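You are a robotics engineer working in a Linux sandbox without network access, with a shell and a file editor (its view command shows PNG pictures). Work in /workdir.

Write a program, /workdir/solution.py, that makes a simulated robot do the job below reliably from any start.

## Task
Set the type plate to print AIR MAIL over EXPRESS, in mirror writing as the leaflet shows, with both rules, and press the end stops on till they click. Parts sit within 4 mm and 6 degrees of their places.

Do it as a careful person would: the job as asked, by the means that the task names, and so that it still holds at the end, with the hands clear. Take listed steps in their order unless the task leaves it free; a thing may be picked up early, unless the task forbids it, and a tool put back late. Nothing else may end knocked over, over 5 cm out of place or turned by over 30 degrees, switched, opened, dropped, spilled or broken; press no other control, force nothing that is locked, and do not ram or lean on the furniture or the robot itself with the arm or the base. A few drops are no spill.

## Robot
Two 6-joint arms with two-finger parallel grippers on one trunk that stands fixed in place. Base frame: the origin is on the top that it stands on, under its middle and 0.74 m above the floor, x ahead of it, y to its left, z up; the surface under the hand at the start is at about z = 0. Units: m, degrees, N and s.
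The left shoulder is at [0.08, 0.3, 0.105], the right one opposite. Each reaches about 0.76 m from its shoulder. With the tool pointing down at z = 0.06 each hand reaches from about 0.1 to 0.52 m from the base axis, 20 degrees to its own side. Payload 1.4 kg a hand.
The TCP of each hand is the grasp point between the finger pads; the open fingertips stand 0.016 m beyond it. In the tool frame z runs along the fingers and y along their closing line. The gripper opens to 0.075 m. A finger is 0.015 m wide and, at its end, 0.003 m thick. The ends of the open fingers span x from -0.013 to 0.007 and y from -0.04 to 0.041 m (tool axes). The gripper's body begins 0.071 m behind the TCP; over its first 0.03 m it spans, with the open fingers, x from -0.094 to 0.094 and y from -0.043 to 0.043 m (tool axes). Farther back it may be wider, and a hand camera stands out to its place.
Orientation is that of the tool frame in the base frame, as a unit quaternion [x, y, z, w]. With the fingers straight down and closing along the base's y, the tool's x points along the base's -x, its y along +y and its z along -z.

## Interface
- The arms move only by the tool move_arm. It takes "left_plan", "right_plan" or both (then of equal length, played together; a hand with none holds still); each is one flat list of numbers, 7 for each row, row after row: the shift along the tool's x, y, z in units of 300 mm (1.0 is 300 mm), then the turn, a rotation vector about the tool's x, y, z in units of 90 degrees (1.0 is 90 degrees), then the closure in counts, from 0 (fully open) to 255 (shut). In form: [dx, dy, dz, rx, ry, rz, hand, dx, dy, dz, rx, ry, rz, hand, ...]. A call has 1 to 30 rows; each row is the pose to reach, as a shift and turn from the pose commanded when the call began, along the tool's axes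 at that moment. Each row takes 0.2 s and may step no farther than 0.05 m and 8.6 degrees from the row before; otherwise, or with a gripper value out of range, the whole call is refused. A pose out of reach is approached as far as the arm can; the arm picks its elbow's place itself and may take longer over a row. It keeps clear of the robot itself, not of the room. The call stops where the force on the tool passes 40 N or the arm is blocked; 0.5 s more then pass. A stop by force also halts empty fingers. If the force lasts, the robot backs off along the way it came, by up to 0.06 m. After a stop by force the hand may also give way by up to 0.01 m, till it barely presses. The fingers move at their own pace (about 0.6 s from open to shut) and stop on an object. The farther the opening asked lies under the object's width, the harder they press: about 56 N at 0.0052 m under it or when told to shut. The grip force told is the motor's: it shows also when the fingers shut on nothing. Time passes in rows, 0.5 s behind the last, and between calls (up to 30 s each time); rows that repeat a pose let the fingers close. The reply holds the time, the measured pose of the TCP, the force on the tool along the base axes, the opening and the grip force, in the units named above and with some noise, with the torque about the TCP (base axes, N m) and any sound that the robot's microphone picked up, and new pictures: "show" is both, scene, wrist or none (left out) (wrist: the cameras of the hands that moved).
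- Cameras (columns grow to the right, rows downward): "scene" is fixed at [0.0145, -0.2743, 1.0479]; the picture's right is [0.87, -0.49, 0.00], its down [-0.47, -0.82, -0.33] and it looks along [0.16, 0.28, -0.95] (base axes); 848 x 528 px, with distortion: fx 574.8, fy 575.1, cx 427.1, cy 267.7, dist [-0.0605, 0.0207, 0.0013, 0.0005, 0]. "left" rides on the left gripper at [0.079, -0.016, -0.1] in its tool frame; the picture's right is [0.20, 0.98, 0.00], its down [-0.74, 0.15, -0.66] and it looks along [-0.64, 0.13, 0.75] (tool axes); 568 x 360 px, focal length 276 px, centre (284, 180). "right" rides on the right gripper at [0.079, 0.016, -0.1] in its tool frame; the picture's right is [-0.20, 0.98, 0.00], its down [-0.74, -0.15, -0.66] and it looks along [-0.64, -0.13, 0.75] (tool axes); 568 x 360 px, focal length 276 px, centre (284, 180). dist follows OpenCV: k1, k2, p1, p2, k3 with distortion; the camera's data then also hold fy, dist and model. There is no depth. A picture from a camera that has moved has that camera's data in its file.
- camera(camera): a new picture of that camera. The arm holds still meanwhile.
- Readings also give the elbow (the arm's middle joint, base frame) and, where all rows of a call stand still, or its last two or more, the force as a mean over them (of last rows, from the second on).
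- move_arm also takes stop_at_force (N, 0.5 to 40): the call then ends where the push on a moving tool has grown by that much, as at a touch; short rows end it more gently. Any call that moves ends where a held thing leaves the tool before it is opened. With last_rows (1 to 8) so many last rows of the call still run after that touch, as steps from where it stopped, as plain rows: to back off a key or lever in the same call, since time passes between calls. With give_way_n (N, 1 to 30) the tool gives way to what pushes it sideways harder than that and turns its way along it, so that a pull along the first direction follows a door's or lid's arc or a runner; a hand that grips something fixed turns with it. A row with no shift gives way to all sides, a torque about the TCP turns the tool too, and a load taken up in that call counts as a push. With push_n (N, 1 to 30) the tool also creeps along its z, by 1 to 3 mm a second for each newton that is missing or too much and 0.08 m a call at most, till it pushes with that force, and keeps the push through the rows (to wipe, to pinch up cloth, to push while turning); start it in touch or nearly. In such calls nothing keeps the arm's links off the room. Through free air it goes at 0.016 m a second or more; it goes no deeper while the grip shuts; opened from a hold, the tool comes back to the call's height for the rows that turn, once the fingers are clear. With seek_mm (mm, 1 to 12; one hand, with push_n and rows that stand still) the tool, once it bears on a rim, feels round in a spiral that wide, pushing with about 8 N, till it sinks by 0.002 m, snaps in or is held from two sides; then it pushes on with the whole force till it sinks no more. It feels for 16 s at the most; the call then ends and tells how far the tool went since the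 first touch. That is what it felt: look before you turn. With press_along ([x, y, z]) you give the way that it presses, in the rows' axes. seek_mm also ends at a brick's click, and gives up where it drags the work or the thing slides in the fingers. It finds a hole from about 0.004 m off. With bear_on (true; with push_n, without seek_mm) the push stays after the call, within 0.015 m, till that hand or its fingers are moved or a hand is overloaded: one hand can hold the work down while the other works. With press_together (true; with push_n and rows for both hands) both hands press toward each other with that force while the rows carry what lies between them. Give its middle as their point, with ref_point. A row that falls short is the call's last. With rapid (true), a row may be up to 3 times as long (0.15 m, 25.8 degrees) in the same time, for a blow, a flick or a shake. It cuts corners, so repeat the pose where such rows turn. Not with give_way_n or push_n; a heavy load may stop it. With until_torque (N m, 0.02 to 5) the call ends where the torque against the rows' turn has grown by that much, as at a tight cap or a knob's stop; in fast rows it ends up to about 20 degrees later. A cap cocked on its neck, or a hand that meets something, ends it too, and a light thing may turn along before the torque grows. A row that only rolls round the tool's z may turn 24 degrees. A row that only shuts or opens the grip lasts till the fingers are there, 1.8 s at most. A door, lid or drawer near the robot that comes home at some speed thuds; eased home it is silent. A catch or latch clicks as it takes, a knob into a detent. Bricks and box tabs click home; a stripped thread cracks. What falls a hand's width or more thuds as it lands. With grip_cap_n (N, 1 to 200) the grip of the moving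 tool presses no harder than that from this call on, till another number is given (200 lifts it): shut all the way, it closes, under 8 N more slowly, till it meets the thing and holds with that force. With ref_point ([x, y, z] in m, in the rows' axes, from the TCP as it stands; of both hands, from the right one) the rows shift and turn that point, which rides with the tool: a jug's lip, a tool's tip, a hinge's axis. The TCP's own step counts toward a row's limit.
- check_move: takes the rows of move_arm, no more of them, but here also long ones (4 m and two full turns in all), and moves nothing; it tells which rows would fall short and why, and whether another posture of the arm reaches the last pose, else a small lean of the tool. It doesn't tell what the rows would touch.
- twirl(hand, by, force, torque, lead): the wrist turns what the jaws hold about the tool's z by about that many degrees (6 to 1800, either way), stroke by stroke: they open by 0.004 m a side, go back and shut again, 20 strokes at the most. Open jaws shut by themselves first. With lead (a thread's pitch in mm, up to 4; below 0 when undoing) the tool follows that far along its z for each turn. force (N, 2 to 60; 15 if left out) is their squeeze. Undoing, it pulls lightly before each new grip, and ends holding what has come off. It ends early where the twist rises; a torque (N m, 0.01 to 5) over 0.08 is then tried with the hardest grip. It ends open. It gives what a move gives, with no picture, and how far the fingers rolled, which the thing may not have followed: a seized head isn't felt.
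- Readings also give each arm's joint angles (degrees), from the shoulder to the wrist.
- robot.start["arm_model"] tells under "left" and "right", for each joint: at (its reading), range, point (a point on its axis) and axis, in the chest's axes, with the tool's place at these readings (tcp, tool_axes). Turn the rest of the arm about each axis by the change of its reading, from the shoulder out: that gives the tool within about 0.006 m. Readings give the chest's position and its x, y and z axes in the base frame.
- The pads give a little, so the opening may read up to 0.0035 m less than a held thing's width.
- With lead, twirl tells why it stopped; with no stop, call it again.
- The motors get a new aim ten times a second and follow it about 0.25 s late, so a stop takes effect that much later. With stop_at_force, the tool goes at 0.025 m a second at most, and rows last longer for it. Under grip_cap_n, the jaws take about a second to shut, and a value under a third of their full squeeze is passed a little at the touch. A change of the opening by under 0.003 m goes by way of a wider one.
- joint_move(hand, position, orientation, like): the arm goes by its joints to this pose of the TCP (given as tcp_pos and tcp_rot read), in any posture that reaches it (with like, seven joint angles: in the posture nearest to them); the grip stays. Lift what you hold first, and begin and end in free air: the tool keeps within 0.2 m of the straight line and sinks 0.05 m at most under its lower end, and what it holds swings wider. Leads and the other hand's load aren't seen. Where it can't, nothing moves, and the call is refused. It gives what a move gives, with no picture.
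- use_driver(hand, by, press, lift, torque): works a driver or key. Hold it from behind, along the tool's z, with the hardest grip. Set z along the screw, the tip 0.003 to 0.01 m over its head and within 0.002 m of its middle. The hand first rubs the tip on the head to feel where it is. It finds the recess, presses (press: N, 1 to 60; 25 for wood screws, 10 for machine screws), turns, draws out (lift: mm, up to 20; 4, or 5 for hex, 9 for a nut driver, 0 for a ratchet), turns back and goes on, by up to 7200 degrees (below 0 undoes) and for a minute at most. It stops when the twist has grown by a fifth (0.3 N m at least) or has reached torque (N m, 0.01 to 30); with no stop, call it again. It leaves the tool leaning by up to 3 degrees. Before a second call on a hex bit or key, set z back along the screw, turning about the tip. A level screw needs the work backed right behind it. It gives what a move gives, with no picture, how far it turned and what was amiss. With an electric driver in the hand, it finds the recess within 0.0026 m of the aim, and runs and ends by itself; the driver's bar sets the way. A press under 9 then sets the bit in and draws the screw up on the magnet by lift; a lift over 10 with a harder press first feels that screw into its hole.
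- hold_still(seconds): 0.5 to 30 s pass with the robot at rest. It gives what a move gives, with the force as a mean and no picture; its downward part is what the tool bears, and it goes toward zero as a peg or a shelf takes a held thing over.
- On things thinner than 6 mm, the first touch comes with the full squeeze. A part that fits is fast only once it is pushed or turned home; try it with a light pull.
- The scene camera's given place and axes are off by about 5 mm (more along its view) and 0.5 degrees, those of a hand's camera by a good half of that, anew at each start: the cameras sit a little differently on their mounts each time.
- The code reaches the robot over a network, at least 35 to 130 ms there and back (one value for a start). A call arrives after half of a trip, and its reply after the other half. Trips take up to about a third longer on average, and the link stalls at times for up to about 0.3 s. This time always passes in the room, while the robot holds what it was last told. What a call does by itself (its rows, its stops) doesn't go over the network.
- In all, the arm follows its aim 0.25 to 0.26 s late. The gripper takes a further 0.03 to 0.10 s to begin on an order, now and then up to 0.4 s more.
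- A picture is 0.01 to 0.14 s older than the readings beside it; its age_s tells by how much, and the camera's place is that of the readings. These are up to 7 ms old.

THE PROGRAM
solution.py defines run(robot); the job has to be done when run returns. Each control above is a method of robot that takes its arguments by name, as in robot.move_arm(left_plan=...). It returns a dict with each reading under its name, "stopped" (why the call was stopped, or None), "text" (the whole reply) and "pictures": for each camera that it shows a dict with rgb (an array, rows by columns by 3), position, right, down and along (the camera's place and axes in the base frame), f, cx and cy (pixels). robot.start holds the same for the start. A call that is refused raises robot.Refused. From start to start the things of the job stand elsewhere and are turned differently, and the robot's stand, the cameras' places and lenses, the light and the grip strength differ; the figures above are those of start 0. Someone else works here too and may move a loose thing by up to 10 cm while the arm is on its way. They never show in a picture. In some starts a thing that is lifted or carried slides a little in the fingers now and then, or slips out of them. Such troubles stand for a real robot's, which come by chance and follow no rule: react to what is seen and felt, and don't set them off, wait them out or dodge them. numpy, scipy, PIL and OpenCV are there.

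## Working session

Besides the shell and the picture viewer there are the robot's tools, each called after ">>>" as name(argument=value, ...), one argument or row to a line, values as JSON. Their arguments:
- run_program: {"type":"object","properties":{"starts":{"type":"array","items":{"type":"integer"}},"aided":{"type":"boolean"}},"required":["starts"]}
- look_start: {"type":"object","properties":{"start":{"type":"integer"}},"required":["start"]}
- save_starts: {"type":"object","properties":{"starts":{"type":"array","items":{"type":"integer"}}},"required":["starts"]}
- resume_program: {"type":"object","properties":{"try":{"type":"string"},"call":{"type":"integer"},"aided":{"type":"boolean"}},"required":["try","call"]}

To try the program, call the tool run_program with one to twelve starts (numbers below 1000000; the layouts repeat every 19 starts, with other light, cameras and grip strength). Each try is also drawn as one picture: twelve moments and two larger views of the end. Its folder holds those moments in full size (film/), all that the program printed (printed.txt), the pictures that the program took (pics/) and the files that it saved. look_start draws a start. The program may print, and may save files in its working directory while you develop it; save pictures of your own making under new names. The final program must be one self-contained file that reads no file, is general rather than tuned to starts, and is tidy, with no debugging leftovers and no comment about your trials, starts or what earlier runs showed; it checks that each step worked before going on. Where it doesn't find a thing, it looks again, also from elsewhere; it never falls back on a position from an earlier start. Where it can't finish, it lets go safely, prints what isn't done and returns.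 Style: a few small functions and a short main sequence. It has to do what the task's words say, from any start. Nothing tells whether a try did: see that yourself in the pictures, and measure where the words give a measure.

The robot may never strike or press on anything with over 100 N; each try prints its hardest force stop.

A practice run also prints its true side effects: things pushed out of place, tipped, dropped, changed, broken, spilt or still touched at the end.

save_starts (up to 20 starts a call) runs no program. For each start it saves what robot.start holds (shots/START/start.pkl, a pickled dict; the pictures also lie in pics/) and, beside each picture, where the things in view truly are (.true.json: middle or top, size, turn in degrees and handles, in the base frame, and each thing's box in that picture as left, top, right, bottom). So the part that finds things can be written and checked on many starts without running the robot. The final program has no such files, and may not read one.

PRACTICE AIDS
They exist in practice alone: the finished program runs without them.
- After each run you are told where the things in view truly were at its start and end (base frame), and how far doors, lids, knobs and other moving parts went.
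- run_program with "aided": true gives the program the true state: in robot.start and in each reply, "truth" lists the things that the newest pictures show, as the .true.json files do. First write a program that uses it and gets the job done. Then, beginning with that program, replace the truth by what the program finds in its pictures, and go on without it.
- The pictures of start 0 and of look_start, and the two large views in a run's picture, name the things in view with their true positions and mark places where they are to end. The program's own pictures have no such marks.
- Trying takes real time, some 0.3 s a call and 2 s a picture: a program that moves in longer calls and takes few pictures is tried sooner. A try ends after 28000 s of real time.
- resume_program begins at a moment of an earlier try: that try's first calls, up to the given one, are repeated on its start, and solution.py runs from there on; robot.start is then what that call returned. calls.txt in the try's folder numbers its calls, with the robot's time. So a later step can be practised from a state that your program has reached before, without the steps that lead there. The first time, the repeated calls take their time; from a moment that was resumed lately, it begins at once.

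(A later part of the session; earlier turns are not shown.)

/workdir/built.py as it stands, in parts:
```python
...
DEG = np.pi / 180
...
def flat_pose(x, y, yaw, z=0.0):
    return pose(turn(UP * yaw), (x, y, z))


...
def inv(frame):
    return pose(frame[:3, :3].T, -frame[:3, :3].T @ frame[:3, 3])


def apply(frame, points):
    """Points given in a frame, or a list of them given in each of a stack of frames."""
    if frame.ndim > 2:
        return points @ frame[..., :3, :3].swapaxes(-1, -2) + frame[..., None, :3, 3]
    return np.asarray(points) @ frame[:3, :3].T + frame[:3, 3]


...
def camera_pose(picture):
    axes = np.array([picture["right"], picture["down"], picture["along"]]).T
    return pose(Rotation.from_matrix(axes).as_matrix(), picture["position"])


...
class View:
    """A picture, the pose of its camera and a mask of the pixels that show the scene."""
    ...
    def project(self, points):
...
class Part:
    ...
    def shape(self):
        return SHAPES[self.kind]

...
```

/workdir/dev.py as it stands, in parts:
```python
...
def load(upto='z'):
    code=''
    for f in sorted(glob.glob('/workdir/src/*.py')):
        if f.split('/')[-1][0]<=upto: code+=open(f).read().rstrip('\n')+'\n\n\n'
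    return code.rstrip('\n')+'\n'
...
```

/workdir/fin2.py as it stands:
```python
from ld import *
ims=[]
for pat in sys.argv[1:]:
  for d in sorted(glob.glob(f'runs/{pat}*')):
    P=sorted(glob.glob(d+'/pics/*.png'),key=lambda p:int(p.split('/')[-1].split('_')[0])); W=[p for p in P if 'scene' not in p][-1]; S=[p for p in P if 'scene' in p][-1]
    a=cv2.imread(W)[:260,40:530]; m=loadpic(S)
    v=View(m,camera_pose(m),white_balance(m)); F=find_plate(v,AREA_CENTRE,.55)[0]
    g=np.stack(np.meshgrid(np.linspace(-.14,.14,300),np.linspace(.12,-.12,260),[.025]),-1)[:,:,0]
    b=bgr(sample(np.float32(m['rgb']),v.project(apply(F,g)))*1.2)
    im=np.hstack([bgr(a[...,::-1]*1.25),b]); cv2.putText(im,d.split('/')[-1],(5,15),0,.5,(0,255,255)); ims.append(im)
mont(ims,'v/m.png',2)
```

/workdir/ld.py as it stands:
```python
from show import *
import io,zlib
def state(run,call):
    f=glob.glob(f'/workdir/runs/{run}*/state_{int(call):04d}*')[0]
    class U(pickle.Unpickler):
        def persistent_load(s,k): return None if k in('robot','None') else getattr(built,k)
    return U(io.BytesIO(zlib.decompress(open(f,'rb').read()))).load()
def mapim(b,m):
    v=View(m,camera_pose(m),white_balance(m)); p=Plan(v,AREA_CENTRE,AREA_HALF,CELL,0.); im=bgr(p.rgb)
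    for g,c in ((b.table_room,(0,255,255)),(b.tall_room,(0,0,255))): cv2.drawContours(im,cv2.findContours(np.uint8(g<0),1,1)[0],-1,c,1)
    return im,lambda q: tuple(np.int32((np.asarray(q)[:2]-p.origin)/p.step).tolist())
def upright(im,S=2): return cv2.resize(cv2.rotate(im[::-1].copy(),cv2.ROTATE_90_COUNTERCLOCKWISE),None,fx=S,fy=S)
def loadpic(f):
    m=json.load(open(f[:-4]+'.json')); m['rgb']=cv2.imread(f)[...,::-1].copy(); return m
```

>>> run_program(
  starts=[3014,3024,3025,3026,3027,3028,3029,3030,3031,3032,3033,3037],
)

```text
start 3014: the program ran to its end; ended at 2153 s after 850 calls; force stops 0; side effects: none; picture: runs/081_start3014/film.png
truly, at the start (base frame, m): type plate middle [0.36, 0.05, 0.011], turned -90.0 degrees; letter a type block middle [0.351, 0.235, 0.012], turned 118.0 degrees; letter i type block middle [0.453, -0.251, 0.012], turned 5.0 degrees; letter r type block middle [0.345, 0.324, 0.012], turned 159.0 degrees; blank type block middle [0.335, -0.333, 0.01], turned 5.0 degrees; letter a type block middle [0.284, 0.285, 0.012], turned 72.0 degrees; letter i type block middle [0.282, 0.237, 0.012], turned -172.0 degrees; letter l type block middle [0.481, 0.014, 0.012], turned -4.0 degrees; letter e type block middle [0.366, -0.255, 0.012], turned -108.0 degrees; letter x type block middle [0.498, 0.116, 0.012], turned 24.0 degrees; letter p type block middle [0.48, -0.113, 0.012], turned -147.0 degrees; letter r type block middle [0.437, 0.381, 0.012], turned 16.0 degrees; letter e type block middle [0.457, 0.212, 0.012], turned -142.0 degrees; letter s type block middle [0.574, -0.098, 0.012], turned -75.0 degrees; letter s type block middle [0.112, -0.153, 0.012], turned -148.0 degrees; type rule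 middle [0.399, 0.26, 0.012], turned 85.0 degrees
truly, at the end (base frame, m): type plate middle [0.36, 0.05, 0.011], turned -90.0 degrees; letter a type block middle [0.386, 0.068, 0.021], turned -90.0 degrees; letter i type block middle [0.386, 0.088, 0.021], turned 90.0 degrees; letter r type block middle [0.386, 0.008, 0.021], turned -90.0 degrees; blank type block middle [0.386, 0.028, 0.019], turned 90.0 degrees; letter m type block middle [0.386, 0.048, 0.021], turned -90.0 degrees; letter a type block middle [0.386, -0.032, 0.021], turned -90.0 degrees; letter i type block middle [0.386, -0.012, 0.021], turned 90.0 degrees; letter l type block middle [0.386, 0.108, 0.021], turned -90.0 degrees; letter e type block middle [0.334, -0.022, 0.021], turned -90.0 degrees; letter x type block middle [0.334, -0.002, 0.021], turned -90.0 degrees; letter p type block middle [0.334, 0.018, 0.021], turned -90.0 degrees; letter r type block middle [0.334, 0.038, 0.021], turned -90.0 degrees; letter e type block middle [0.334, 0.058, 0.021], turned -90.0 degrees; letter s type block middle [0.334, 0.098, 0.021], turned -90.0 degrees; letter s type block middle [0.334, 0.078, 0.021], turned -90.0 degrees
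Setback: the part is not the one expected.
Setback: the part is not where it was.
Setback: the part is not the one expected.
Setback: the part is not the one expected.
Setback: the part is not the one expected.
Setback: the part is not the one expected.
Setback: the part is not the one expected.
Setback: the part is not the one expected.
Setback: the part is not the one expected.
Setback: the part is not the one expected.
Setback: the part is not the one expected.
Setback: the part is not the one expected.
Setback: the part is not the one expected.
Setback: the part is not the one expected.
Setback: the part is not the one expected.
Setback: the part is not the one expected.
Setback: the part is not the one expected.
Setback: the part is not the one expected.
Setback: the part is not the one expected.
Setback: the part has slipped out.
Setback: the part has slipped out.
Setback: the part is not the one expected.
Setback: the part is not the one expected.
Setback: the part is not the one expected.
Setback: the part is not the one expected.
Setback: the part is not the one expected.
Setback: the part is not the one expected.
Setback: the part is not the one expected.
Setback: the part is not the one expected.
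Setback: the hand does not get to the part.
Setback: the part is not the one expected.
The plate is set.

start 3024: the program ran to its end; ended at 905 s after 495 calls; force stops 0; side effects: none; picture: runs/081_start3024/film.png
truly, at the start (base frame, m): type plate middle [0.36, -0.05, 0.011], turned -90.0 degrees; letter a type block middle [0.385, 0.188, 0.012], turned 74.0 degrees; letter i type block middle [0.233, -0.399, 0.012], turned -20.0 degrees; letter r type block middle [0.158, 0.037, 0.012], turned -174.0 degrees; blank type block middle [0.568, -0.235, 0.01], turned 38.0 degrees; letter m type block middle [0.227, 0.023, 0.012], turned 13.0 degrees; letter a type block middle [0.49, -0.082, 0.012], turned 132.0 degrees; letter i type block middle [0.545, -0.049, 0.012], turned 176.0 degrees; letter l type block middle [0.247, 0.231, 0.012], turned 167.0 degrees; letter e type block middle [0.451, -0.26, 0.012], turned -56.0 degrees; letter x type block middle [0.496, 0.024, 0.012], turned 7.0 degrees; letter p type block middle [0.395, -0.321, 0.012], turned 153.0 degrees; letter r type block middle [0.337, 0.142, 0.012], turned 40.0 degrees; letter e type block middle [0.455, 0.126, 0.012], turned 179.0 degrees; letter s type block middle [0.576, -0.102, 0.012], turned -147.0 degrees; letter s type block middle [0.239, -0.177, 0.012], turned -4.0 degrees
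truly, at the end (base frame, m): type plate middle [0.36, -0.05, 0.011], turned -90.0 degrees; letter a type block middle [0.386, -0.032, 0.021], turned -90.0 degrees; letter i type block middle [0.386, -0.012, 0.021], turned -90.0 degrees; letter r type block middle [0.334, -0.062, 0.021], turned -90.0 degrees; blank type block middle [0.386, -0.072, 0.019], turned 90.0 degrees; letter m type block middle [0.386, -0.052, 0.021], turned -90.0 degrees; letter a type block middle [0.386, -0.132, 0.021], turned -90.0 degrees; letter i type block middle [0.386, -0.112, 0.021], turned -90.0 degrees; letter l type block middle [0.386, 0.008, 0.021], turned -90.0 degrees; letter e type block middle [0.334, -0.122, 0.021], turned -90.0 degrees; letter x type block middle [0.334, -0.102, 0.021], turned -90.0 degrees; letter p type block middle [0.334, -0.082, 0.021], turned -90.0 degrees; letter r type block middle [0.386, -0.092, 0.021], turned -90.0 degrees; letter e type block middle [0.334, -0.042, 0.021], turned -90.0 degrees; letter s type block middle [0.334, -0.002, 0.021], turned -90.0 degrees; letter s type block middle [0.334, -0.022, 0.021], turned 90.0 degrees
Setback: the part has moved.
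The plate is set.

start 3025: the program ran to its end; ended at 937 s after 523 calls; force stops 0; side effects: none; picture: runs/081_start3025/film.png
truly, at the start (base frame, m): type plate middle [0.31, 0.0, 0.011], turned -90.0 degrees; letter a type block middle [0.351, 0.256, 0.012], turned 45.0 degrees; letter i type block middle [0.262, -0.403, 0.012], turned -52.0 degrees; letter r type block middle [0.352, 0.384, 0.012], turned -37.0 degrees; letter m type block middle [0.434, 0.145, 0.012], turned -82.0 degrees; letter a type block middle [0.315, 0.166, 0.012], turned -113.0 degrees; letter i type block middle [0.414, 0.356, 0.012], turned 52.0 degrees; letter l type block middle [0.158, 0.125, 0.012], turned 101.0 degrees; letter e type block middle [0.437, -0.423, 0.012], turned 138.0 degrees; letter x type block middle [0.485, 0.285, 0.012], turned -25.0 degrees; letter p type block middle [0.51, -0.066, 0.012], turned -122.0 degrees; letter r type block middle [0.271, 0.362, 0.012], turned 23.0 degrees; letter e type block middle [0.459, 0.041, 0.012], turned -105.0 degrees; letter s type block middle [0.172, 0.073, 0.012], turned -26.0 degrees; letter s type block middle [0.188, -0.338, 0.012], turned 88.0 degrees; type rule middle [0.519, 0.058, 0.012], turned 82.0 degrees
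truly, at the end (base frame, m): type plate middle [0.31, 0.0, 0.011], turned -90.0 degrees; letter a type block middle [0.336, 0.018, 0.021], turned -90.0 degrees; letter i type block middle [0.336, -0.062, 0.021], turned 90.0 degrees; letter r type block middle [0.284, -0.012, 0.021], turned -90.0 degrees; blank type block middle [0.336, -0.022, 0.019], turned -90.0 degrees; letter m type block middle [0.336, -0.002, 0.021], turned -90.0 degrees; letter a type block middle [0.336, -0.082, 0.021], turned -90.0 degrees; letter i type block middle [0.336, 0.038, 0.021], turned -90.0 degrees; letter l type block middle [0.336, 0.058, 0.021], turned -90.0 degrees; letter e type block middle [0.284, 0.008, 0.021], turned -90.0 degrees; letter x type block middle [0.284, -0.052, 0.021], turned -90.0 degrees; letter p type block middle [0.284, -0.032, 0.021], turned -90.0 degrees; letter r type block middle [0.336, -0.042, 0.021], turned -90.0 degrees; letter e type block middle [0.284, -0.072, 0.021], turned -90.0 degrees; letter s type block middle [0.284, 0.028, 0.021], turned -90.0 degrees; letter s type block middle [0.284, 0.048, 0.021], turned 90.0 degrees
Setback: the part has slipped out.
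Setback: the part is not the one expected.
The plate is set.

start 3026: the program ran to its end; ended at 768 s after 440 calls; force stops 0; side effects: none; picture: runs/081_start3026/film.png
truly, at the start (base frame, m): type plate middle [0.31, 0.0, 0.011], turned -90.0 degrees; letter a type block middle [0.496, 0.087, 0.012], turned 156.0 degrees; letter i type block middle [0.469, -0.01, 0.012], turned 99.0 degrees; letter r type block middle [0.306, 0.152, 0.012], turned 128.0 degrees; blank type block middle [0.234, -0.356, 0.01], turned -35.0 degrees; letter m type block middle [0.089, 0.055, 0.012], turned 77.0 degrees; letter a type block middle [0.434, 0.047, 0.012], turned -144.0 degrees; letter i type block middle [0.29, 0.208, 0.012], turned 122.0 degrees; letter l type block middle [0.143, 0.082, 0.012], turned -15.0 degrees; letter e type block middle [0.462, -0.214, 0.012], turned 130.0 degrees; letter x type block middle [0.228, -0.145, 0.012], turned 1.0 degrees; letter p type block middle [0.165, -0.077, 0.012], turned -26.0 degrees; letter r type block middle [0.16, 0.015, 0.012], turned -52.0 degrees; letter e type block middle [0.382, 0.254, 0.012], turned -3.0 degrees; letter s type block middle [0.078, -0.127, 0.012], turned -72.0 degrees; letter s type block middle [0.368, -0.25, 0.012], turned -68.0 degrees
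truly, at the end (base frame, m): type plate middle [0.31, 0.0, 0.011], turned -90.0 degrees; letter a type block middle [0.336, 0.018, 0.021], turned -90.0 degrees; letter i type block middle [0.336, 0.038, 0.021], turned 90.0 degrees; letter r type block middle [0.284, -0.012, 0.021], turned -90.0 degrees; blank type block middle [0.336, -0.022, 0.019], turned 90.0 degrees; letter m type block middle [0.336, -0.002, 0.021], turned -90.0 degrees; letter a type block middle [0.336, -0.082, 0.021], turned -90.0 degrees; letter i type block middle [0.336, -0.062, 0.021], turned 90.0 degrees; letter l type block middle [0.336, 0.058, 0.021], turned -90.0 degrees; letter e type block middle [0.284, -0.072, 0.021], turned -90.0 degrees; letter x type block middle [0.284, -0.052, 0.021], turned 90.0 degrees; letter p type block middle [0.284, -0.032, 0.021], turned -90.0 degrees; letter r type block middle [0.336, -0.042, 0.021], turned -90.0 degrees; letter e type block middle [0.284, 0.008, 0.021], turned -90.0 degrees; letter s type block middle [0.284, 0.048, 0.021], turned -90.0 degrees; letter s type block middle [0.283, 0.028, 0.021], turned 90.0 degrees
The plate is set.

start 3027: the program ran to its end; ended at 837 s after 493 calls; force stops 0; side effects: none; picture: runs/081_start3027/film.png
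truly, at the start (base frame, m): type plate middle [0.396, -0.24, 0.011], turned -45.0 degrees; letter a type block middle [0.478, -0.063, 0.012], turned 138.0 degrees; letter i type block middle [0.591, -0.373, 0.012], turned 164.0 degrees; letter r type block middle [0.19, -0.143, 0.012], turned -120.0 degrees; blank type block middle [0.587, -0.564, 0.01], turned -107.0 degrees; letter m type block middle [0.522, -0.198, 0.012], turned 116.0 degrees; letter a type block middle [0.339, -0.077, 0.012], turned -58.0 degrees; letter i type block middle [0.398, -0.069, 0.012], turned 157.0 degrees; letter l type block middle [0.141, -0.125, 0.012], turned -64.0 degrees; letter e type block middle [0.597, -0.206, 0.012], turned -38.0 degrees; letter x type block middle [0.281, 0.068, 0.012], turned -65.0 degrees; letter p type block middle [0.278, -0.46, 0.012], turned 23.0 degrees; letter r type block middle [0.339, -0.388, 0.012], turned 27.0 degrees; letter e type block middle [0.206, -0.252, 0.012], turned -8.0 degrees; letter s type block middle [0.484, -0.398, 0.012], turned 72.0 degrees; letter s type block middle [0.534, -0.491, 0.012], turned -105.0 degrees
truly, at the end (base frame, m): type plate middle [0.396, -0.24, 0.011], turned -45.0 degrees; letter a type block middle [0.402, -0.21, 0.021], turned -45.0 degrees; letter i type block middle [0.388, -0.195, 0.021], turned 135.0 degrees; letter r type block middle [0.386, -0.268, 0.021], turned -45.0 degrees; blank type block middle [0.43, -0.238, 0.019], turned 135.0 degrees; letter m type block middle [0.416, -0.224, 0.021], turned -45.0 degrees; letter a type block middle [0.473, -0.28, 0.021], turned -45.0 degrees; letter i type block middle [0.458, -0.266, 0.021], turned 135.0 degrees; letter l type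 block middle [0.374, -0.181, 0.021], turned -45.0 degrees; letter e type block middle [0.429, -0.31, 0.021], turned -45.0 degrees; letter x type block middle [0.414, -0.296, 0.021], turned 135.0 degrees; letter p type block middle [0.401, -0.281, 0.021], turned -45.0 degrees; letter r type block middle [0.445, -0.252, 0.021], turned -45.0 degrees; letter e type block middle [0.372, -0.253, 0.021], turned -45.0 degrees; letter s type block middle [0.358, -0.239, 0.021], turned -45.0 degrees; letter s type block middle [0.344, -0.225, 0.021], turned 135.0 degrees
Setback: the part is not the one expected.
The plate is set.

start 3028: the program ran to its end; ended at 999 s after 542 calls; force stops 0; side effects: none; picture: runs/081_start3028/film.png
truly, at the start (base frame, m): type plate middle [0.327, -0.038, 0.011], turned -78.0 degrees; letter a type block middle [0.526, 0.255, 0.012], turned -173.0 degrees; letter i type block middle [0.579, -0.263, 0.012], turned 150.0 degrees; letter r type block middle [0.293, 0.2, 0.012], turned 92.0 degrees; blank type block middle [0.345, -0.316, 0.01], turned 96.0 degrees; letter m type block middle [0.572, 0.058, 0.012], turned -117.0 degrees; letter a type block middle [0.096, 0.073, 0.012], turned 1.0 degrees; letter i type block middle [0.377, 0.231, 0.012], turned -107.0 degrees; letter l type block middle [0.337, 0.142, 0.012], turned -110.0 degrees; letter e type block middle [0.341, -0.364, 0.012], turned -175.0 degrees; letter x type block middle [0.359, 0.293, 0.012], turned -74.0 degrees; letter p type block middle [0.152, -0.053, 0.012], turned 16.0 degrees; letter r type block middle [0.427, 0.28, 0.012], turned -152.0 degrees; letter e type block middle [0.507, 0.048, 0.012], turned 56.0 degrees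; letter s type block middle [0.466, -0.424, 0.012], turned 64.0 degrees; type rule middle [0.504, -0.086, 0.012], turned -80.0 degrees
truly, at the end (base frame, m): type plate middle [0.327, -0.038, 0.011], turned -78.0 degrees; letter a type block middle [0.369, -0.113, 0.021], turned -78.0 degrees; letter i type block middle [0.345, 0.004, 0.021], turned -78.0 degrees; letter r type block middle [0.361, -0.074, 0.021], turned -78.0 degrees; blank type block middle [0.357, -0.055, 0.019], turned -78.0 degrees; letter m type block middle [0.353, -0.035, 0.021], turned -78.0 degrees; letter a type block middle [0.349, -0.015, 0.021], turned -78.0 degrees; letter i type block middle [0.365, -0.094, 0.021], turned 102.0 degrees; letter l type block middle [0.341, 0.024, 0.021], turned -78.0 degrees; letter e type block middle [0.316, -0.114, 0.021], turned -78.0 degrees; letter x type block middle [0.312, -0.095, 0.021], turned -78.0 degrees; letter p type block middle [0.308, -0.075, 0.021], turned -78.0 degrees; letter r type block middle [0.304, -0.055, 0.021], turned -78.0 degrees; letter e type block middle [0.3, -0.036, 0.021], turned -78.0 degrees; letter s type block middle [0.296, -0.016, 0.021], turned 102.0 degrees; letter s type block middle [0.292, 0.003, 0.021], turned 102.0 degrees
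Setback: the part is not the one expected.
The plate is set.

start 3029: the program ran to its end; ended at 799 s after 436 calls; force stops 0; side effects: none; picture: runs/081_start3029/film.png
truly, at the start (base frame, m): type plate middle [0.36, -0.05, 0.011], turned -90.0 degrees; letter a type block middle [0.304, 0.098, 0.012], turned -61.0 degrees; letter i type block middle [0.24, 0.076, 0.012], turned -169.0 degrees; letter r type block middle [0.442, 0.147, 0.012], turned -13.0 degrees; letter m type block middle [0.194, 0.033, 0.012], turned 38.0 degrees; letter a type block middle [0.51, 0.234, 0.012], turned 84.0 degrees; letter i type block middle [0.463, 0.219, 0.012], turned 114.0 degrees; letter l type block middle [0.378, 0.237, 0.012], turned 162.0 degrees; letter e type block middle [0.484, -0.155, 0.012], turned 64.0 degrees; letter x type block middle [0.24, -0.166, 0.012], turned -109.0 degrees; letter p type block middle [0.517, -0.251, 0.012], turned 160.0 degrees; letter r type block middle [0.233, 0.177, 0.012], turned 40.0 degrees; letter e type block middle [0.326, 0.287, 0.012], turned -82.0 degrees; letter s type block middle [0.465, -0.272, 0.012], turned -68.0 degrees; letter s type block middle [0.267, -0.302, 0.012], turned 119.0 degrees; type rule middle [0.488, 0.087, 0.012], turned -87.0 degrees
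truly, at the end (base frame, m): type plate middle [0.36, -0.05, 0.011], turned -90.0 degrees; letter a type block middle [0.386, -0.132, 0.021], turned -90.0 degrees; letter i type block middle [0.386, -0.112, 0.021], turned -90.0 degrees; letter r type block middle [0.386, -0.092, 0.021], turned -90.0 degrees; blank type block middle [0.386, -0.072, 0.019], turned -90.0 degrees; letter m type block middle [0.386, -0.052, 0.021], turned -90.0 degrees; letter a type block middle [0.386, -0.032, 0.021], turned -90.0 degrees; letter i type block middle [0.386, -0.012, 0.021], turned 90.0 degrees; letter l type block middle [0.386, 0.008, 0.021], turned -90.0 degrees; letter e type block middle [0.334, -0.042, 0.021], turned -90.0 degrees; letter x type block middle [0.334, -0.102, 0.021], turned -90.0 degrees; letter p type block middle [0.334, -0.082, 0.021], turned -90.0 degrees; letter r type block middle [0.334, -0.062, 0.021], turned -90.0 degrees; letter e type block middle [0.334, -0.122, 0.021], turned -90.0 degrees; letter s type block middle [0.334, -0.002, 0.021], turned 90.0 degrees; letter s type block middle [0.334, -0.022, 0.021], turned -90.0 degrees
The plate is set.

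start 3030: the program ran to its end; ended at 673 s after 399 calls; force stops 0; side effects: none; picture: runs/081_start3030/film.png
truly, at the start (base frame, m): type plate middle [0.36, 0.25, 0.011], turned -90.0 degrees; letter a type block middle [0.446, 0.609, 0.012], turned 42.0 degrees; letter i type block middle [0.307, 0.098, 0.012], turned 60.0 degrees; letter r type block middle [0.247, 0.378, 0.012], turned -103.0 degrees; blank type block middle [0.361, -0.151, 0.01], turned 40.0 degrees; letter m type block middle [0.261, 0.432, 0.012], turned 38.0 degrees; letter a type block middle [0.141, 0.427, 0.012], turned 18.0 degrees; letter i type block middle [0.344, 0.438, 0.012], turned 149.0 degrees; letter l type block middle [0.307, 0.491, 0.012], turned 139.0 degrees; letter e type block middle [0.194, 0.266, 0.012], turned -161.0 degrees; letter x type block middle [0.405, 0.425, 0.012], turned 124.0 degrees; letter p type block middle [0.488, 0.087, 0.012], turned 109.0 degrees; letter r type block middle [0.438, 0.556, 0.012], turned -86.0 degrees; letter e type block middle [0.503, 0.161, 0.012], turned -21.0 degrees; letter s type block middle [0.186, 0.098, 0.012], turned -32.0 degrees; letter s type block middle [0.407, 0.016, 0.012], turned 43.0 degrees
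truly, at the end (base frame, m): type plate middle [0.36, 0.25, 0.011], turned -90.0 degrees; letter a type block middle [0.386, 0.168, 0.021], turned -90.0 degrees; letter i type block middle [0.386, 0.188, 0.021], turned 90.0 degrees; letter r type block middle [0.386, 0.208, 0.021], turned -90.0 degrees; blank type block middle [0.386, 0.228, 0.019], turned -90.0 degrees; letter m type block middle [0.386, 0.248, 0.021], turned -90.0 degrees; letter a type block middle [0.386, 0.268, 0.021], turned -90.0 degrees; letter i type block middle [0.386, 0.288, 0.021], turned 90.0 degrees; letter l type block middle [0.386, 0.308, 0.021], turned -90.0 degrees; letter e type block middle [0.334, 0.258, 0.021], turned -90.0 degrees; letter x type block middle [0.334, 0.198, 0.021], turned 90.0 degrees; letter p type block middle [0.334, 0.218, 0.021], turned -90.0 degrees; letter r type block middle [0.334, 0.238, 0.021], turned -90.0 degrees; letter e type block middle [0.334, 0.178, 0.021], turned -90.0 degrees; letter s type block middle [0.334, 0.278, 0.021], turned -90.0 degrees; letter s type block middle [0.334, 0.298, 0.021], turned 90.0 degrees
The plate is set.

start 3031: the program ran to its end; ended at 929 s after 501 calls; force stops 0; side effects: none; picture: runs/081_start3031/film.png
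truly, at the start (base frame, m): type plate middle [0.31, 0.0, 0.011], turned -90.0 degrees; letter a type block middle [0.185, 0.054, 0.012], turned 163.0 degrees; letter i type block middle [0.284, 0.175, 0.012], turned 96.0 degrees; letter r type block middle [0.261, -0.17, 0.012], turned 156.0 degrees; blank type block middle [0.463, -0.349, 0.01], turned 77.0 degrees; letter m type block middle [0.151, 0.199, 0.012], turned -174.0 degrees; letter a type block middle [0.161, 0.348, 0.012], turned 176.0 degrees; letter i type block middle [0.112, 0.112, 0.012], turned -2.0 degrees; letter l type block middle [0.425, 0.158, 0.012], turned 109.0 degrees; letter e type block middle [0.152, -0.127, 0.012], turned -88.0 degrees; letter x type block middle [0.418, 0.215, 0.012], turned -53.0 degrees; letter p type block middle [0.161, -0.224, 0.012], turned 117.0 degrees; letter r type block middle [0.251, 0.232, 0.012], turned 144.0 degrees; letter e type block middle [0.457, 0.068, 0.012], turned 128.0 degrees; letter s type block middle [0.165, -0.3, 0.012], turned -60.0 degrees; letter s type block middle [0.508, -0.157, 0.012], turned -75.0 degrees
truly, at the end (base frame, m): type plate middle [0.31, 0.0, 0.011], turned -90.0 degrees; letter a type block middle [0.336, -0.082, 0.021], turned -90.0 degrees; letter i type block middle [0.336, 0.038, 0.021], turned 90.0 degrees; letter r type block middle [0.336, -0.042, 0.021], turned -90.0 degrees; blank type block middle [0.336, -0.022, 0.019], turned 90.0 degrees; letter m type block middle [0.336, -0.002, 0.021], turned -90.0 degrees; letter a type block middle [0.336, 0.018, 0.021], turned -90.0 degrees; letter i type block middle [0.336, -0.062, 0.021], turned -90.0 degrees; letter l type block middle [0.336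, 0.058, 0.021], turned -90.0 degrees; letter e type block middle [0.284, -0.072, 0.021], turned -90.0 degrees; letter x type block middle [0.284, -0.052, 0.021], turned -90.0 degrees; letter p type block middle [0.284, -0.032, 0.021], turned -90.0 degrees; letter r type block middle [0.284, -0.012, 0.021], turned -90.0 degrees; letter e type block middle [0.284, 0.008, 0.021], turned -90.0 degrees; letter s type block middle [0.284, 0.048, 0.021], turned -90.0 degrees; letter s type block middle [0.284, 0.028, 0.021], turned -90.0 degrees
Setback: the part is not where it was.
The plate is set.

start 3032: the program ran to its end; ended at 784 s after 460 calls; force stops 0; side effects: none; picture: runs/081_start3032/film.png
truly, at the start (base frame, m): type plate middle [0.431, -0.205, 0.011], turned -45.0 degrees; letter a type block middle [0.547, -0.308, 0.012], turned 6.0 degrees; letter i type block middle [0.31, -0.285, 0.012], turned 112.0 degrees; letter r type block middle [0.504, 0.02, 0.012], turned 153.0 degrees; blank type block middle [0.646, -0.107, 0.01], turned -73.0 degrees; letter a type block middle [0.193, 0.023, 0.012], turned 92.0 degrees; letter i type block middle [0.362, -0.315, 0.012], turned -161.0 degrees; letter l type block middle [0.423, -0.035, 0.012], turned -65.0 degrees; letter e type block middle [0.614, -0.322, 0.012], turned 99.0 degrees; letter x type block middle [0.142, 0.08, 0.012], turned -98.0 degrees; letter p type block middle [0.622, -0.204, 0.012], turned -143.0 degrees; letter r type block middle [0.236, -0.005, 0.012], turned 119.0 degrees; letter e type block middle [0.263, -0.08, 0.012], turned -31.0 degrees; letter s type block middle [0.643, -0.389, 0.012], turned 99.0 degrees; letter s type block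 middle [0.488, -0.089, 0.012], turned 20.0 degrees; type rule middle [0.344, 0.038, 0.012], turned 155.0 degrees
truly, at the end (base frame, m): type plate middle [0.431, -0.205, 0.011], turned -45.0 degrees; letter a type block middle [0.437, -0.174, 0.021], turned -45.0 degrees; letter i type block middle [0.422, -0.161, 0.024], turned 135.0 degrees; letter r type block middle [0.422, -0.232, 0.021], turned -45.0 degrees; blank type block middle [0.466, -0.202, 0.019], turned 135.0 degrees; letter m type block middle [0.452, -0.188, 0.021], turned -45.0 degrees; letter a type block middle [0.508, -0.245, 0.021], turned -45.0 degrees; letter i type block middle [0.494, -0.231, 0.021], turned 135.0 degrees; letter l type block middle [0.409, -0.146, 0.021], turned -45.0 degrees; letter e type block middle [0.408, -0.218, 0.021], turned -45.0 degrees; letter x type block middle [0.45, -0.26, 0.021], turned 135.0 degrees; letter p type block middle [0.436, -0.246, 0.021], turned -45.0 degrees; letter r type block middle [0.48, -0.216, 0.021], turned -45.0 degrees; letter e type block middle [0.464, -0.274, 0.021], turned -45.0 degrees; letter s type block middle [0.379, -0.189, 0.021], turned 135.0 degrees; letter s type block middle [0.393, -0.204, 0.021], turned -45.0 degrees
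The plate is set.

start 3033: the program ran to its end; ended at 947 s after 507 calls; force stops 0; side effects: none; picture: runs/081_start3033/film.png
truly, at the start (base frame, m): type plate middle [0.36, 0.05, 0.011], turned -90.0 degrees; letter a type block middle [0.351, 0.235, 0.012], turned 118.0 degrees; letter i type block middle [0.453, -0.251, 0.012], turned 5.0 degrees; letter r type block middle [0.345, 0.324, 0.012], turned 159.0 degrees; blank type block middle [0.335, -0.333, 0.01], turned 5.0 degrees; letter m type block middle [0.226, 0.038, 0.012], turned 39.0 degrees; letter a type block middle [0.284, 0.285, 0.012], turned 72.0 degrees; letter i type block middle [0.282, 0.237, 0.012], turned -172.0 degrees; letter l type block middle [0.481, 0.014, 0.012], turned -4.0 degrees; letter e type block middle [0.366, -0.255, 0.012], turned -108.0 degrees; letter x type block middle [0.498, 0.116, 0.012], turned 24.0 degrees; letter p type block middle [0.48, -0.113, 0.012], turned -147.0 degrees; letter r type block middle [0.437, 0.381, 0.012], turned 16.0 degrees; letter e type block middle [0.457, 0.212, 0.012], turned -142.0 degrees; letter s type block middle [0.574, -0.098, 0.012], turned -75.0 degrees; letter s type block middle [0.112, -0.153, 0.012], turned -148.0 degrees
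truly, at the end (base frame, m): type plate middle [0.36, 0.05, 0.011], turned -90.0 degrees; letter a type block middle [0.386, 0.068, 0.021], turned -90.0 degrees; letter i type block middle [0.386, -0.012, 0.021], turned 90.0 degrees; letter r type block middle [0.334, 0.038, 0.021], turned -90.0 degrees; blank type block middle [0.386, 0.028, 0.019], turned 90.0 degrees; letter m type block middle [0.386, 0.048, 0.021], turned -90.0 degrees; letter a type block middle [0.386, -0.032, 0.021], turned -90.0 degrees; letter i type block middle [0.386, 0.088, 0.021], turned 90.0 degrees; letter l type block middle [0.386, 0.108, 0.021], turned -90.0 degrees; letter e type block middle [0.334, -0.022, 0.021], turned -90.0 degrees; letter x type block middle [0.334, -0.002, 0.021], turned -90.0 degrees; letter p type block middle [0.334, 0.018, 0.021], turned -90.0 degrees; letter r type block middle [0.386, 0.008, 0.021], turned -90.0 degrees; letter e type block middle [0.334, 0.058, 0.021], turned -90.0 degrees; letter s type block middle [0.334, 0.098, 0.021], turned -90.0 degrees; letter s type block middle [0.334, 0.078, 0.021], turned -90.0 degrees
The plate is set.

start 3037: the program ran to its end; ended at 1353 s after 748 calls; force stops 0; side effects: none; picture: runs/081_start3037/film.png
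truly, at the start (base frame, m): type plate middle [0.49, 0.032, 0.011], turned 91.0 degrees; letter a type block middle [0.206, 0.236, 0.012], turned -17.0 degrees; letter i type block middle [0.455, 0.239, 0.012], turned 77.0 degrees; letter r type block middle [0.153, 0.02, 0.012], turned 70.0 degrees; blank type block middle [0.811, -0.113, 0.01], turned 24.0 degrees; letter m type block middle [0.31, -0.005, 0.012], turned 78.0 degrees; letter a type block middle [0.078, 0.15, 0.012], turned 82.0 degrees; letter i type block middle [0.255, -0.174, 0.012], turned 149.0 degrees; letter l type block middle [0.201, 0.09, 0.012], turned 147.0 degrees; letter e type block middle [0.368, 0.077, 0.012], turned 161.0 degrees; letter x type block middle [0.476, 0.184, 0.012], turned -173.0 degrees; letter p type block middle [0.655, 0.223, 0.012], turned -165.0 degrees; letter r type block middle [0.132, 0.172, 0.012], turned -152.0 degrees; letter e type block middle [0.269, 0.043, 0.012], turned 105.0 degrees; letter s type block middle [0.705, 0.012, 0.012], turned -3.0 degrees; letter s type block middle [0.592, -0.215, 0.012], turned -141.0 degrees
truly, at the end (base frame, m): type plate middle [0.49, 0.032, 0.011], turned 91.0 degrees; letter a type block middle [0.463, 0.114, 0.021], turned 91.0 degrees; letter i type block middle [0.464, -0.006, 0.021], turned -89.0 degrees; letter r type block middle [0.463, 0.074, 0.021], turned 91.0 degrees; blank type block middle [0.463, 0.054, 0.019], turned -89.0 degrees; letter m type block middle [0.464, 0.034, 0.021], turned 91.0 degrees; letter a type block middle [0.464, 0.014, 0.021], turned 91.0 degrees; letter i type block middle [0.463, 0.094, 0.021], turned 91.0 degrees; letter l type block middle [0.465, -0.026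, 0.021], turned 91.0 degrees; letter e type block middle [0.516, 0.025, 0.021], turned 91.0 degrees; letter x type block middle [0.515, 0.085, 0.021], turned 91.0 degrees; letter p type block middle [0.515, 0.065, 0.021], turned 91.0 degrees; letter r type block middle [0.515, 0.045, 0.021], turned 91.0 degrees; letter e type block middle [0.515, 0.105, 0.021], turned 91.0 degrees; letter s type block middle [0.517, -0.015, 0.021], turned 91.0 degrees; letter s type block middle [0.517, 0.005, 0.021], turned -89.0 degrees
Setback: the part has moved.
Setback: the part is out of reach.
Setback: the part is not the one expected.
The plate is set.
```

```bash
cd /workdir && python3 fin2.py 081; ls runs/081_start3032/pics | grep png | sort -n | tail -3
```

```text
503_right.png
506_right.png
512_scene.png
```

View /workdir/v/m.png

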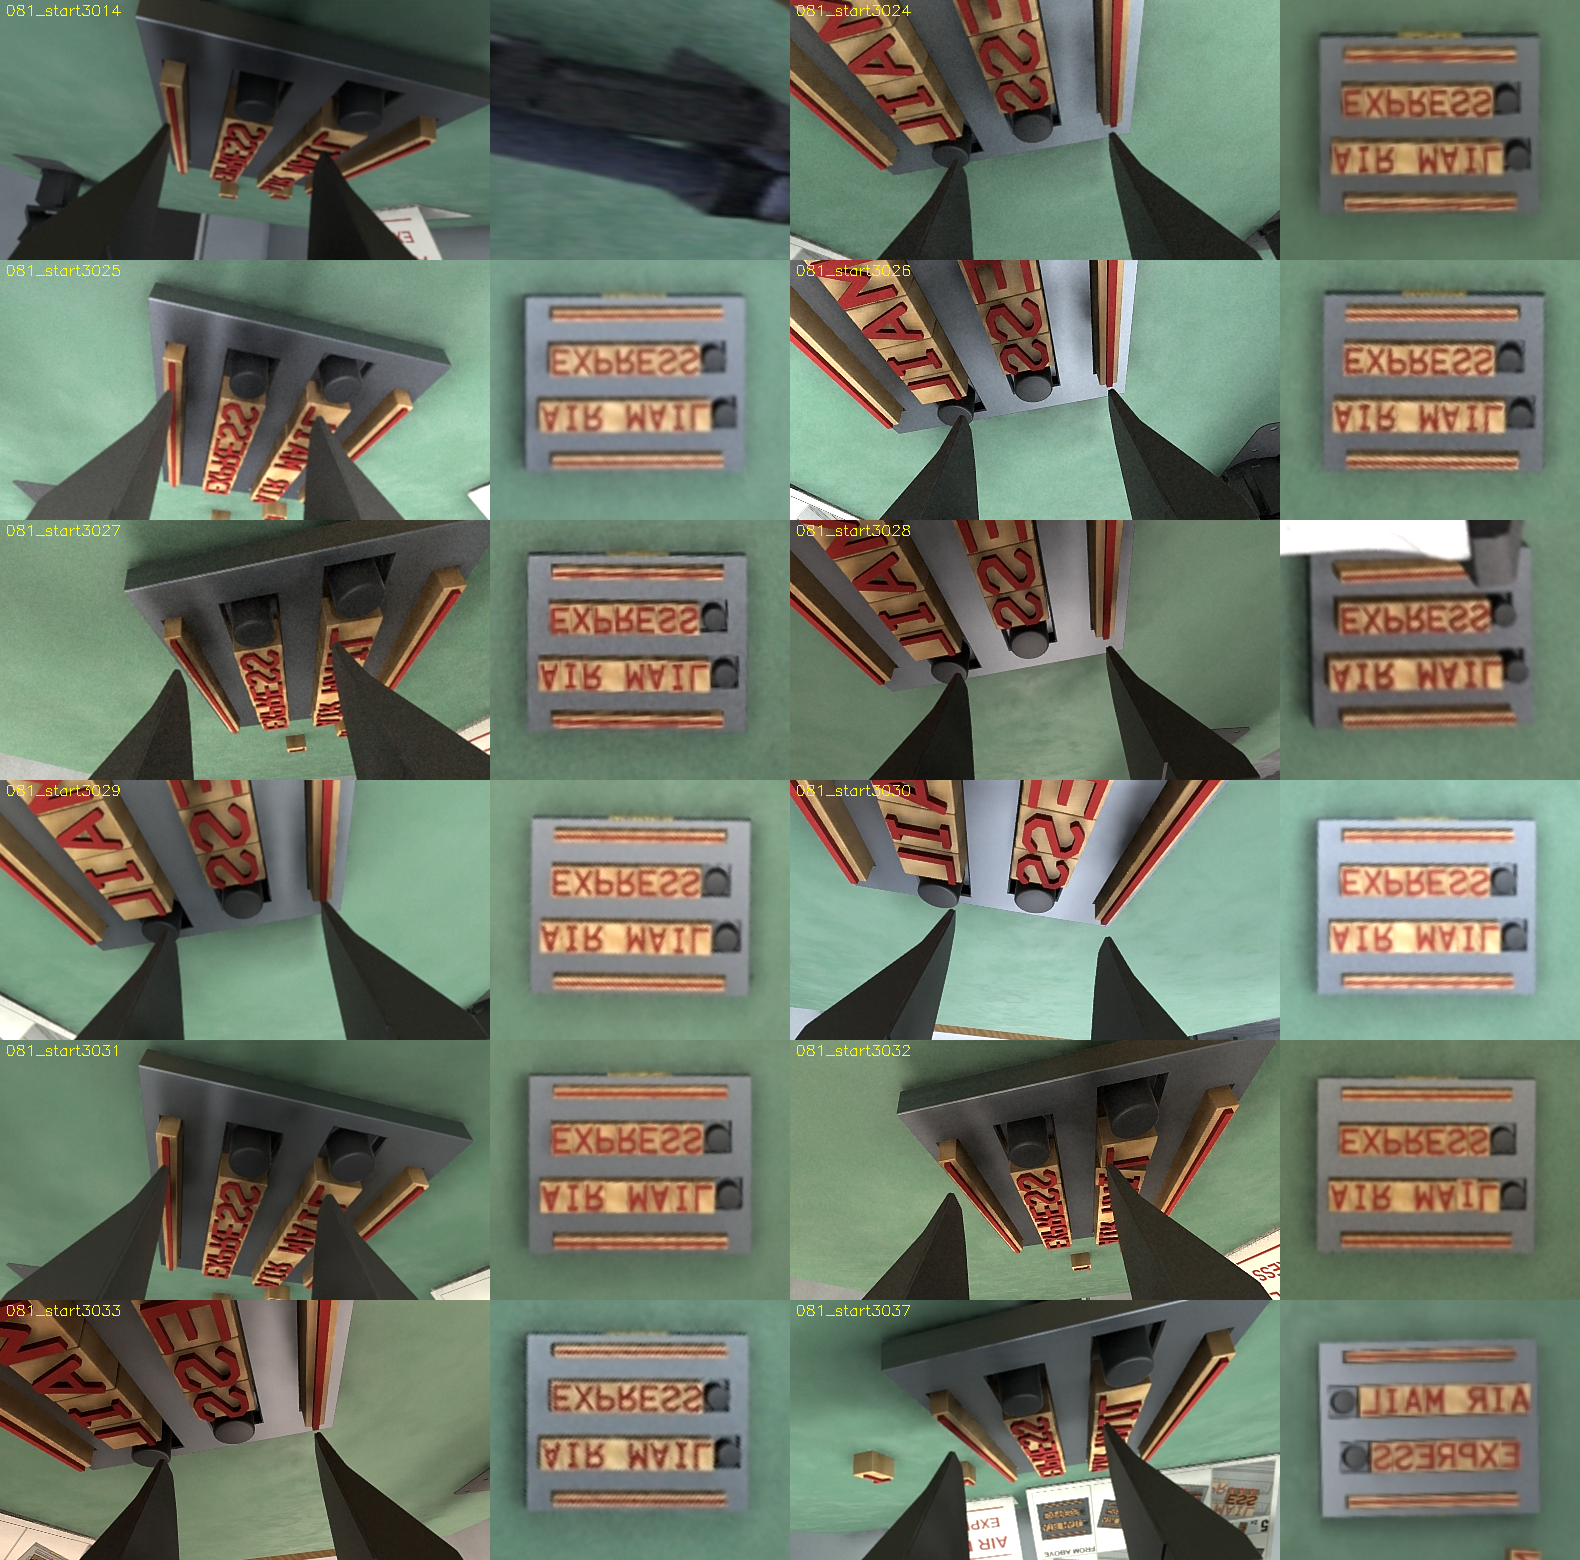

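```bash
cd /workdir && python3 - <<'E'
import json,glob,numpy as np,cv2,re
fs=sorted(glob.glob('runs/081_start3032/pics/*.png'),key=lambda f:int(f.split('/')[-1].split('_')[0]))
rows=[]
for f in fs:
    m=json.load(open(f[:-4]+'.json')); n=int(f.split('/')[-1].split('_')[0])
    if 'scene' in f: continue
    if 170<n<265: rows.append(f"{f.split('/')[-1][:5]}{np.round(np.array(m['position'])*1000).astype(int).tolist()}")
print(' '.join(rows))
E
```

```text
173_r[375, -86, 136] 177_r[281, -182, 157] 178_r[286, -180, 123] 179_r[288, -179, 106] 181_r[288, -179, 152] 183_r[354, -66, 159] 184_r[354, -65, 143] 185_r[353, -63, 127] 186_r[352, -62, 114] 187_r[352, -63, 114] 188_r[356, -67, 114] 189_r[358, -70, 114] 193_r[363, -71, 138] 201_l[358, 78, 119] 202_l[359, 80, 84] 203_l[358, 79, 66] 205_l[356, 80, 108] 206_l[307, -58, 122] 207_l[307, -57, 107] 208_l[309, -58, 106] 209_l[309, -57, 90] 210_l[311, -60, 76] 212_l[309, -59, 78] 213_l[312, -60, 79] 216_l[313, -62, 102] 222_r[174, -5, 158] 224_r[174, -3, 126] 225_r[174, -3, 108] 227_r[174, -5, 154] 228_r[396, -182, 156] 229_r[395, -180, 139] 230_r[394, -180, 123] 231_r[394, -180, 122] 232_r[395, -180, 124] 233_r[396, -180, 116] 236_r[396, -180, 138] 237_r[395, -180, 123] 238_r[395, -180, 110] 239_r[395, -179, 110] 240_r[396, -181, 110] 241_r[399, -184, 111] 244_r[402, -185, 136] 248_r[89, -6, 160] 250_r[92, -18, 126] 251_r[94, -19, 109] 253_r[95, -19, 153] 254_r[382, -169, 158] 255_r[383, -167, 142] 256_r[382, -166, 124] 257_r[382, -165, 111] 258_r[382, -166, 111] 259_r[385, -169, 111] 260_r[388, -172, 111] 264_r[390, -173, 137]
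```

```bash
cd /workdir && python3 -c "
import cv2,numpy as np,glob
ims=[]
for n in [209,210,212,213,216,228,233,241,244]:
    im=cv2.imread(glob.glob(f'runs/081_start3032/pics/{n}_*.png')[0]);cv2.putText(im,str(n),(5,25),0,0.8,(0,255,255),2);ims.append(im)
cv2.imwrite('v/m.png',np.vstack([np.hstack(ims[i:i+3]) for i in (0,3,6)]))"
```

```text
(no output)
```

View /workdir/v/m.png

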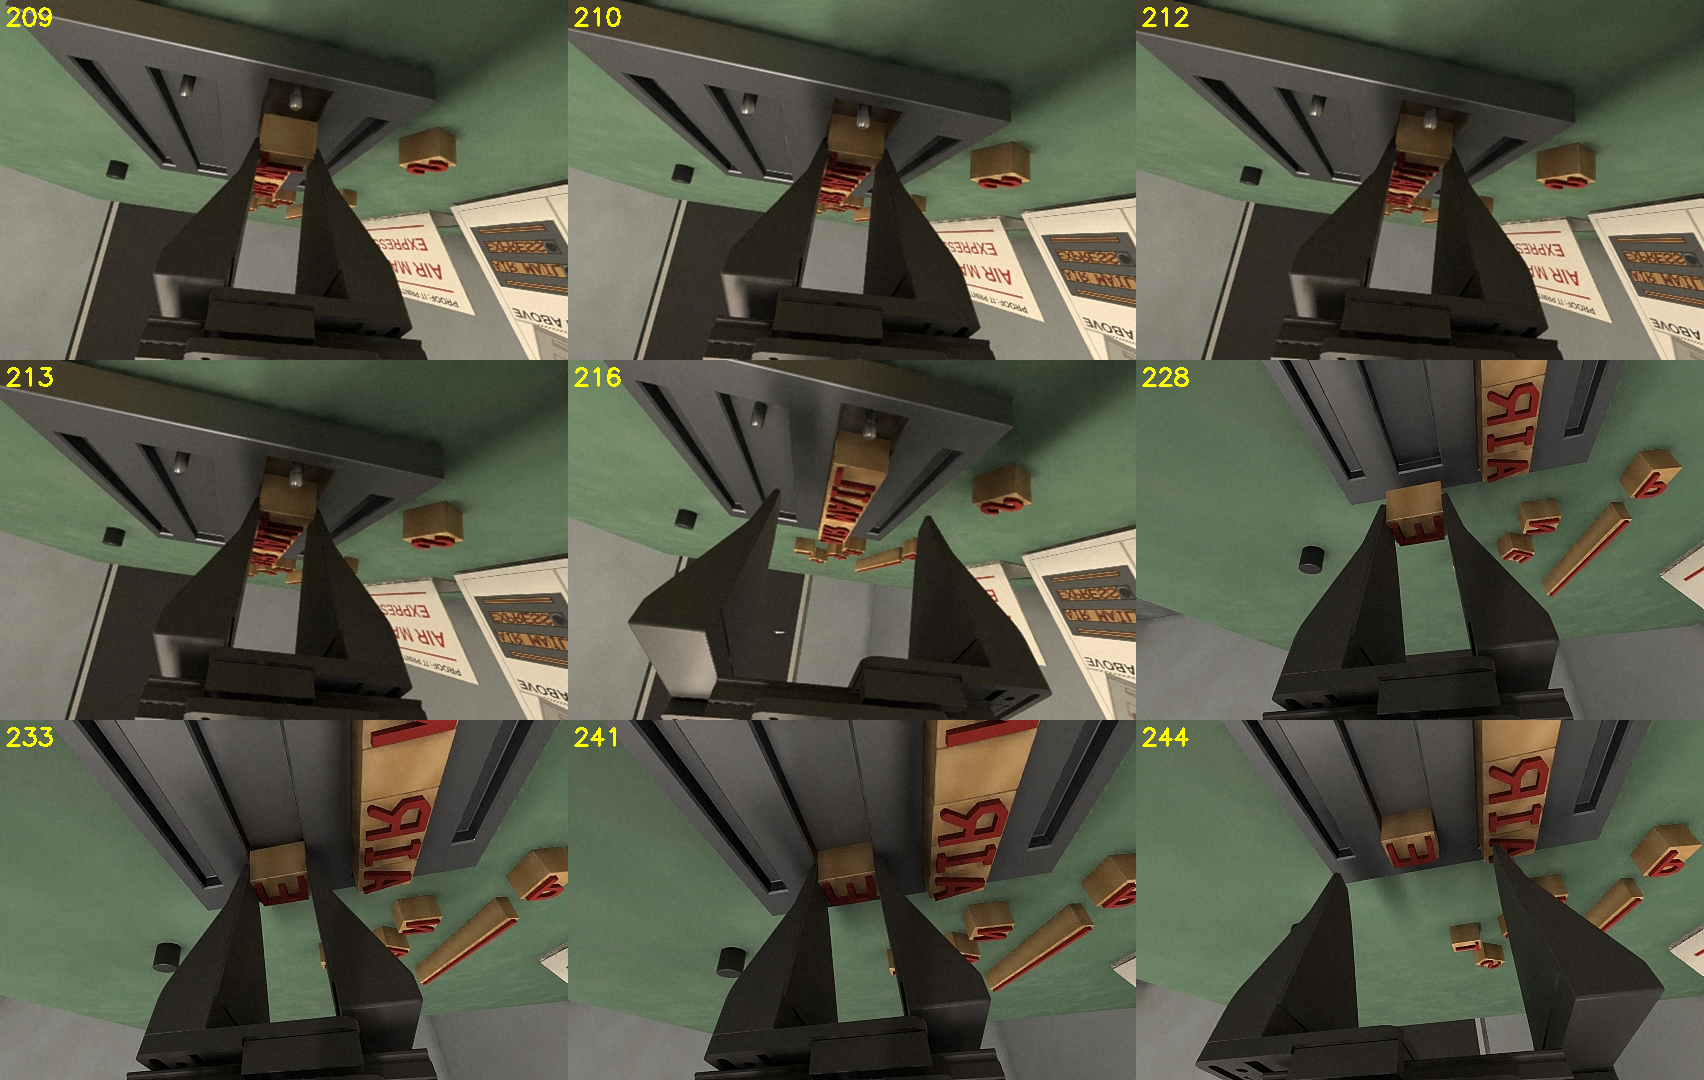

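```bash
cd /workdir && python3 - <<'E'
import cv2,numpy as np,glob,json
from ld import *
P=flat_pose(.431,-.205,-45*DEG); pt=np.array([.423,-.16,.03])
fs=sorted(glob.glob('runs/081_start3032/pics/*.png'),key=lambda f:int(f.split('/')[-1].split('_')[0]))
ims=[]
for f in fs:
    n=int(f.split('/')[-1].split('_')[0])
    if n<184: continue
    m=loadpic(f); v=View(m,camera_pose(m),np.ones(3))
    loc=apply(inv(v.camera),pt)
    if loc[2]<.02 or (loc[2]>.2 and 'scene' not in f): continue
    u=v.project(pt[None])[0]
    if not(10<u[0]<m['rgb'].shape[1]-10 and 0<u[1]<m['rgb'].shape[0]-10): continue
    r=int(max(22,.05*m['f']/loc[2]))
    c=cv2.getRectSubPix(m['rgb'][...,::-1].copy(),(2*r,2*r),tuple(map(float,u))); c=cv2.resize(c,(230,230),interpolation=cv2.INTER_CUBIC)
    cv2.putText(c,f.split('/')[-1][:5],(3,15),0,0.5,(0,255,255),1); ims.append(c)
print(len(ims))
keep=ims[:9]+ims[9::max(1,(len(ims)-9)//25+1)]+ims[-1:]
keep+=[np.zeros_like(ims[0])]*(-len(keep)%7)
cv2.imwrite('v/m.png',np.vstack([np.hstack(keep[i:i+7]) for i in range(0,len(keep),7)]))
E
```

```text
81
```

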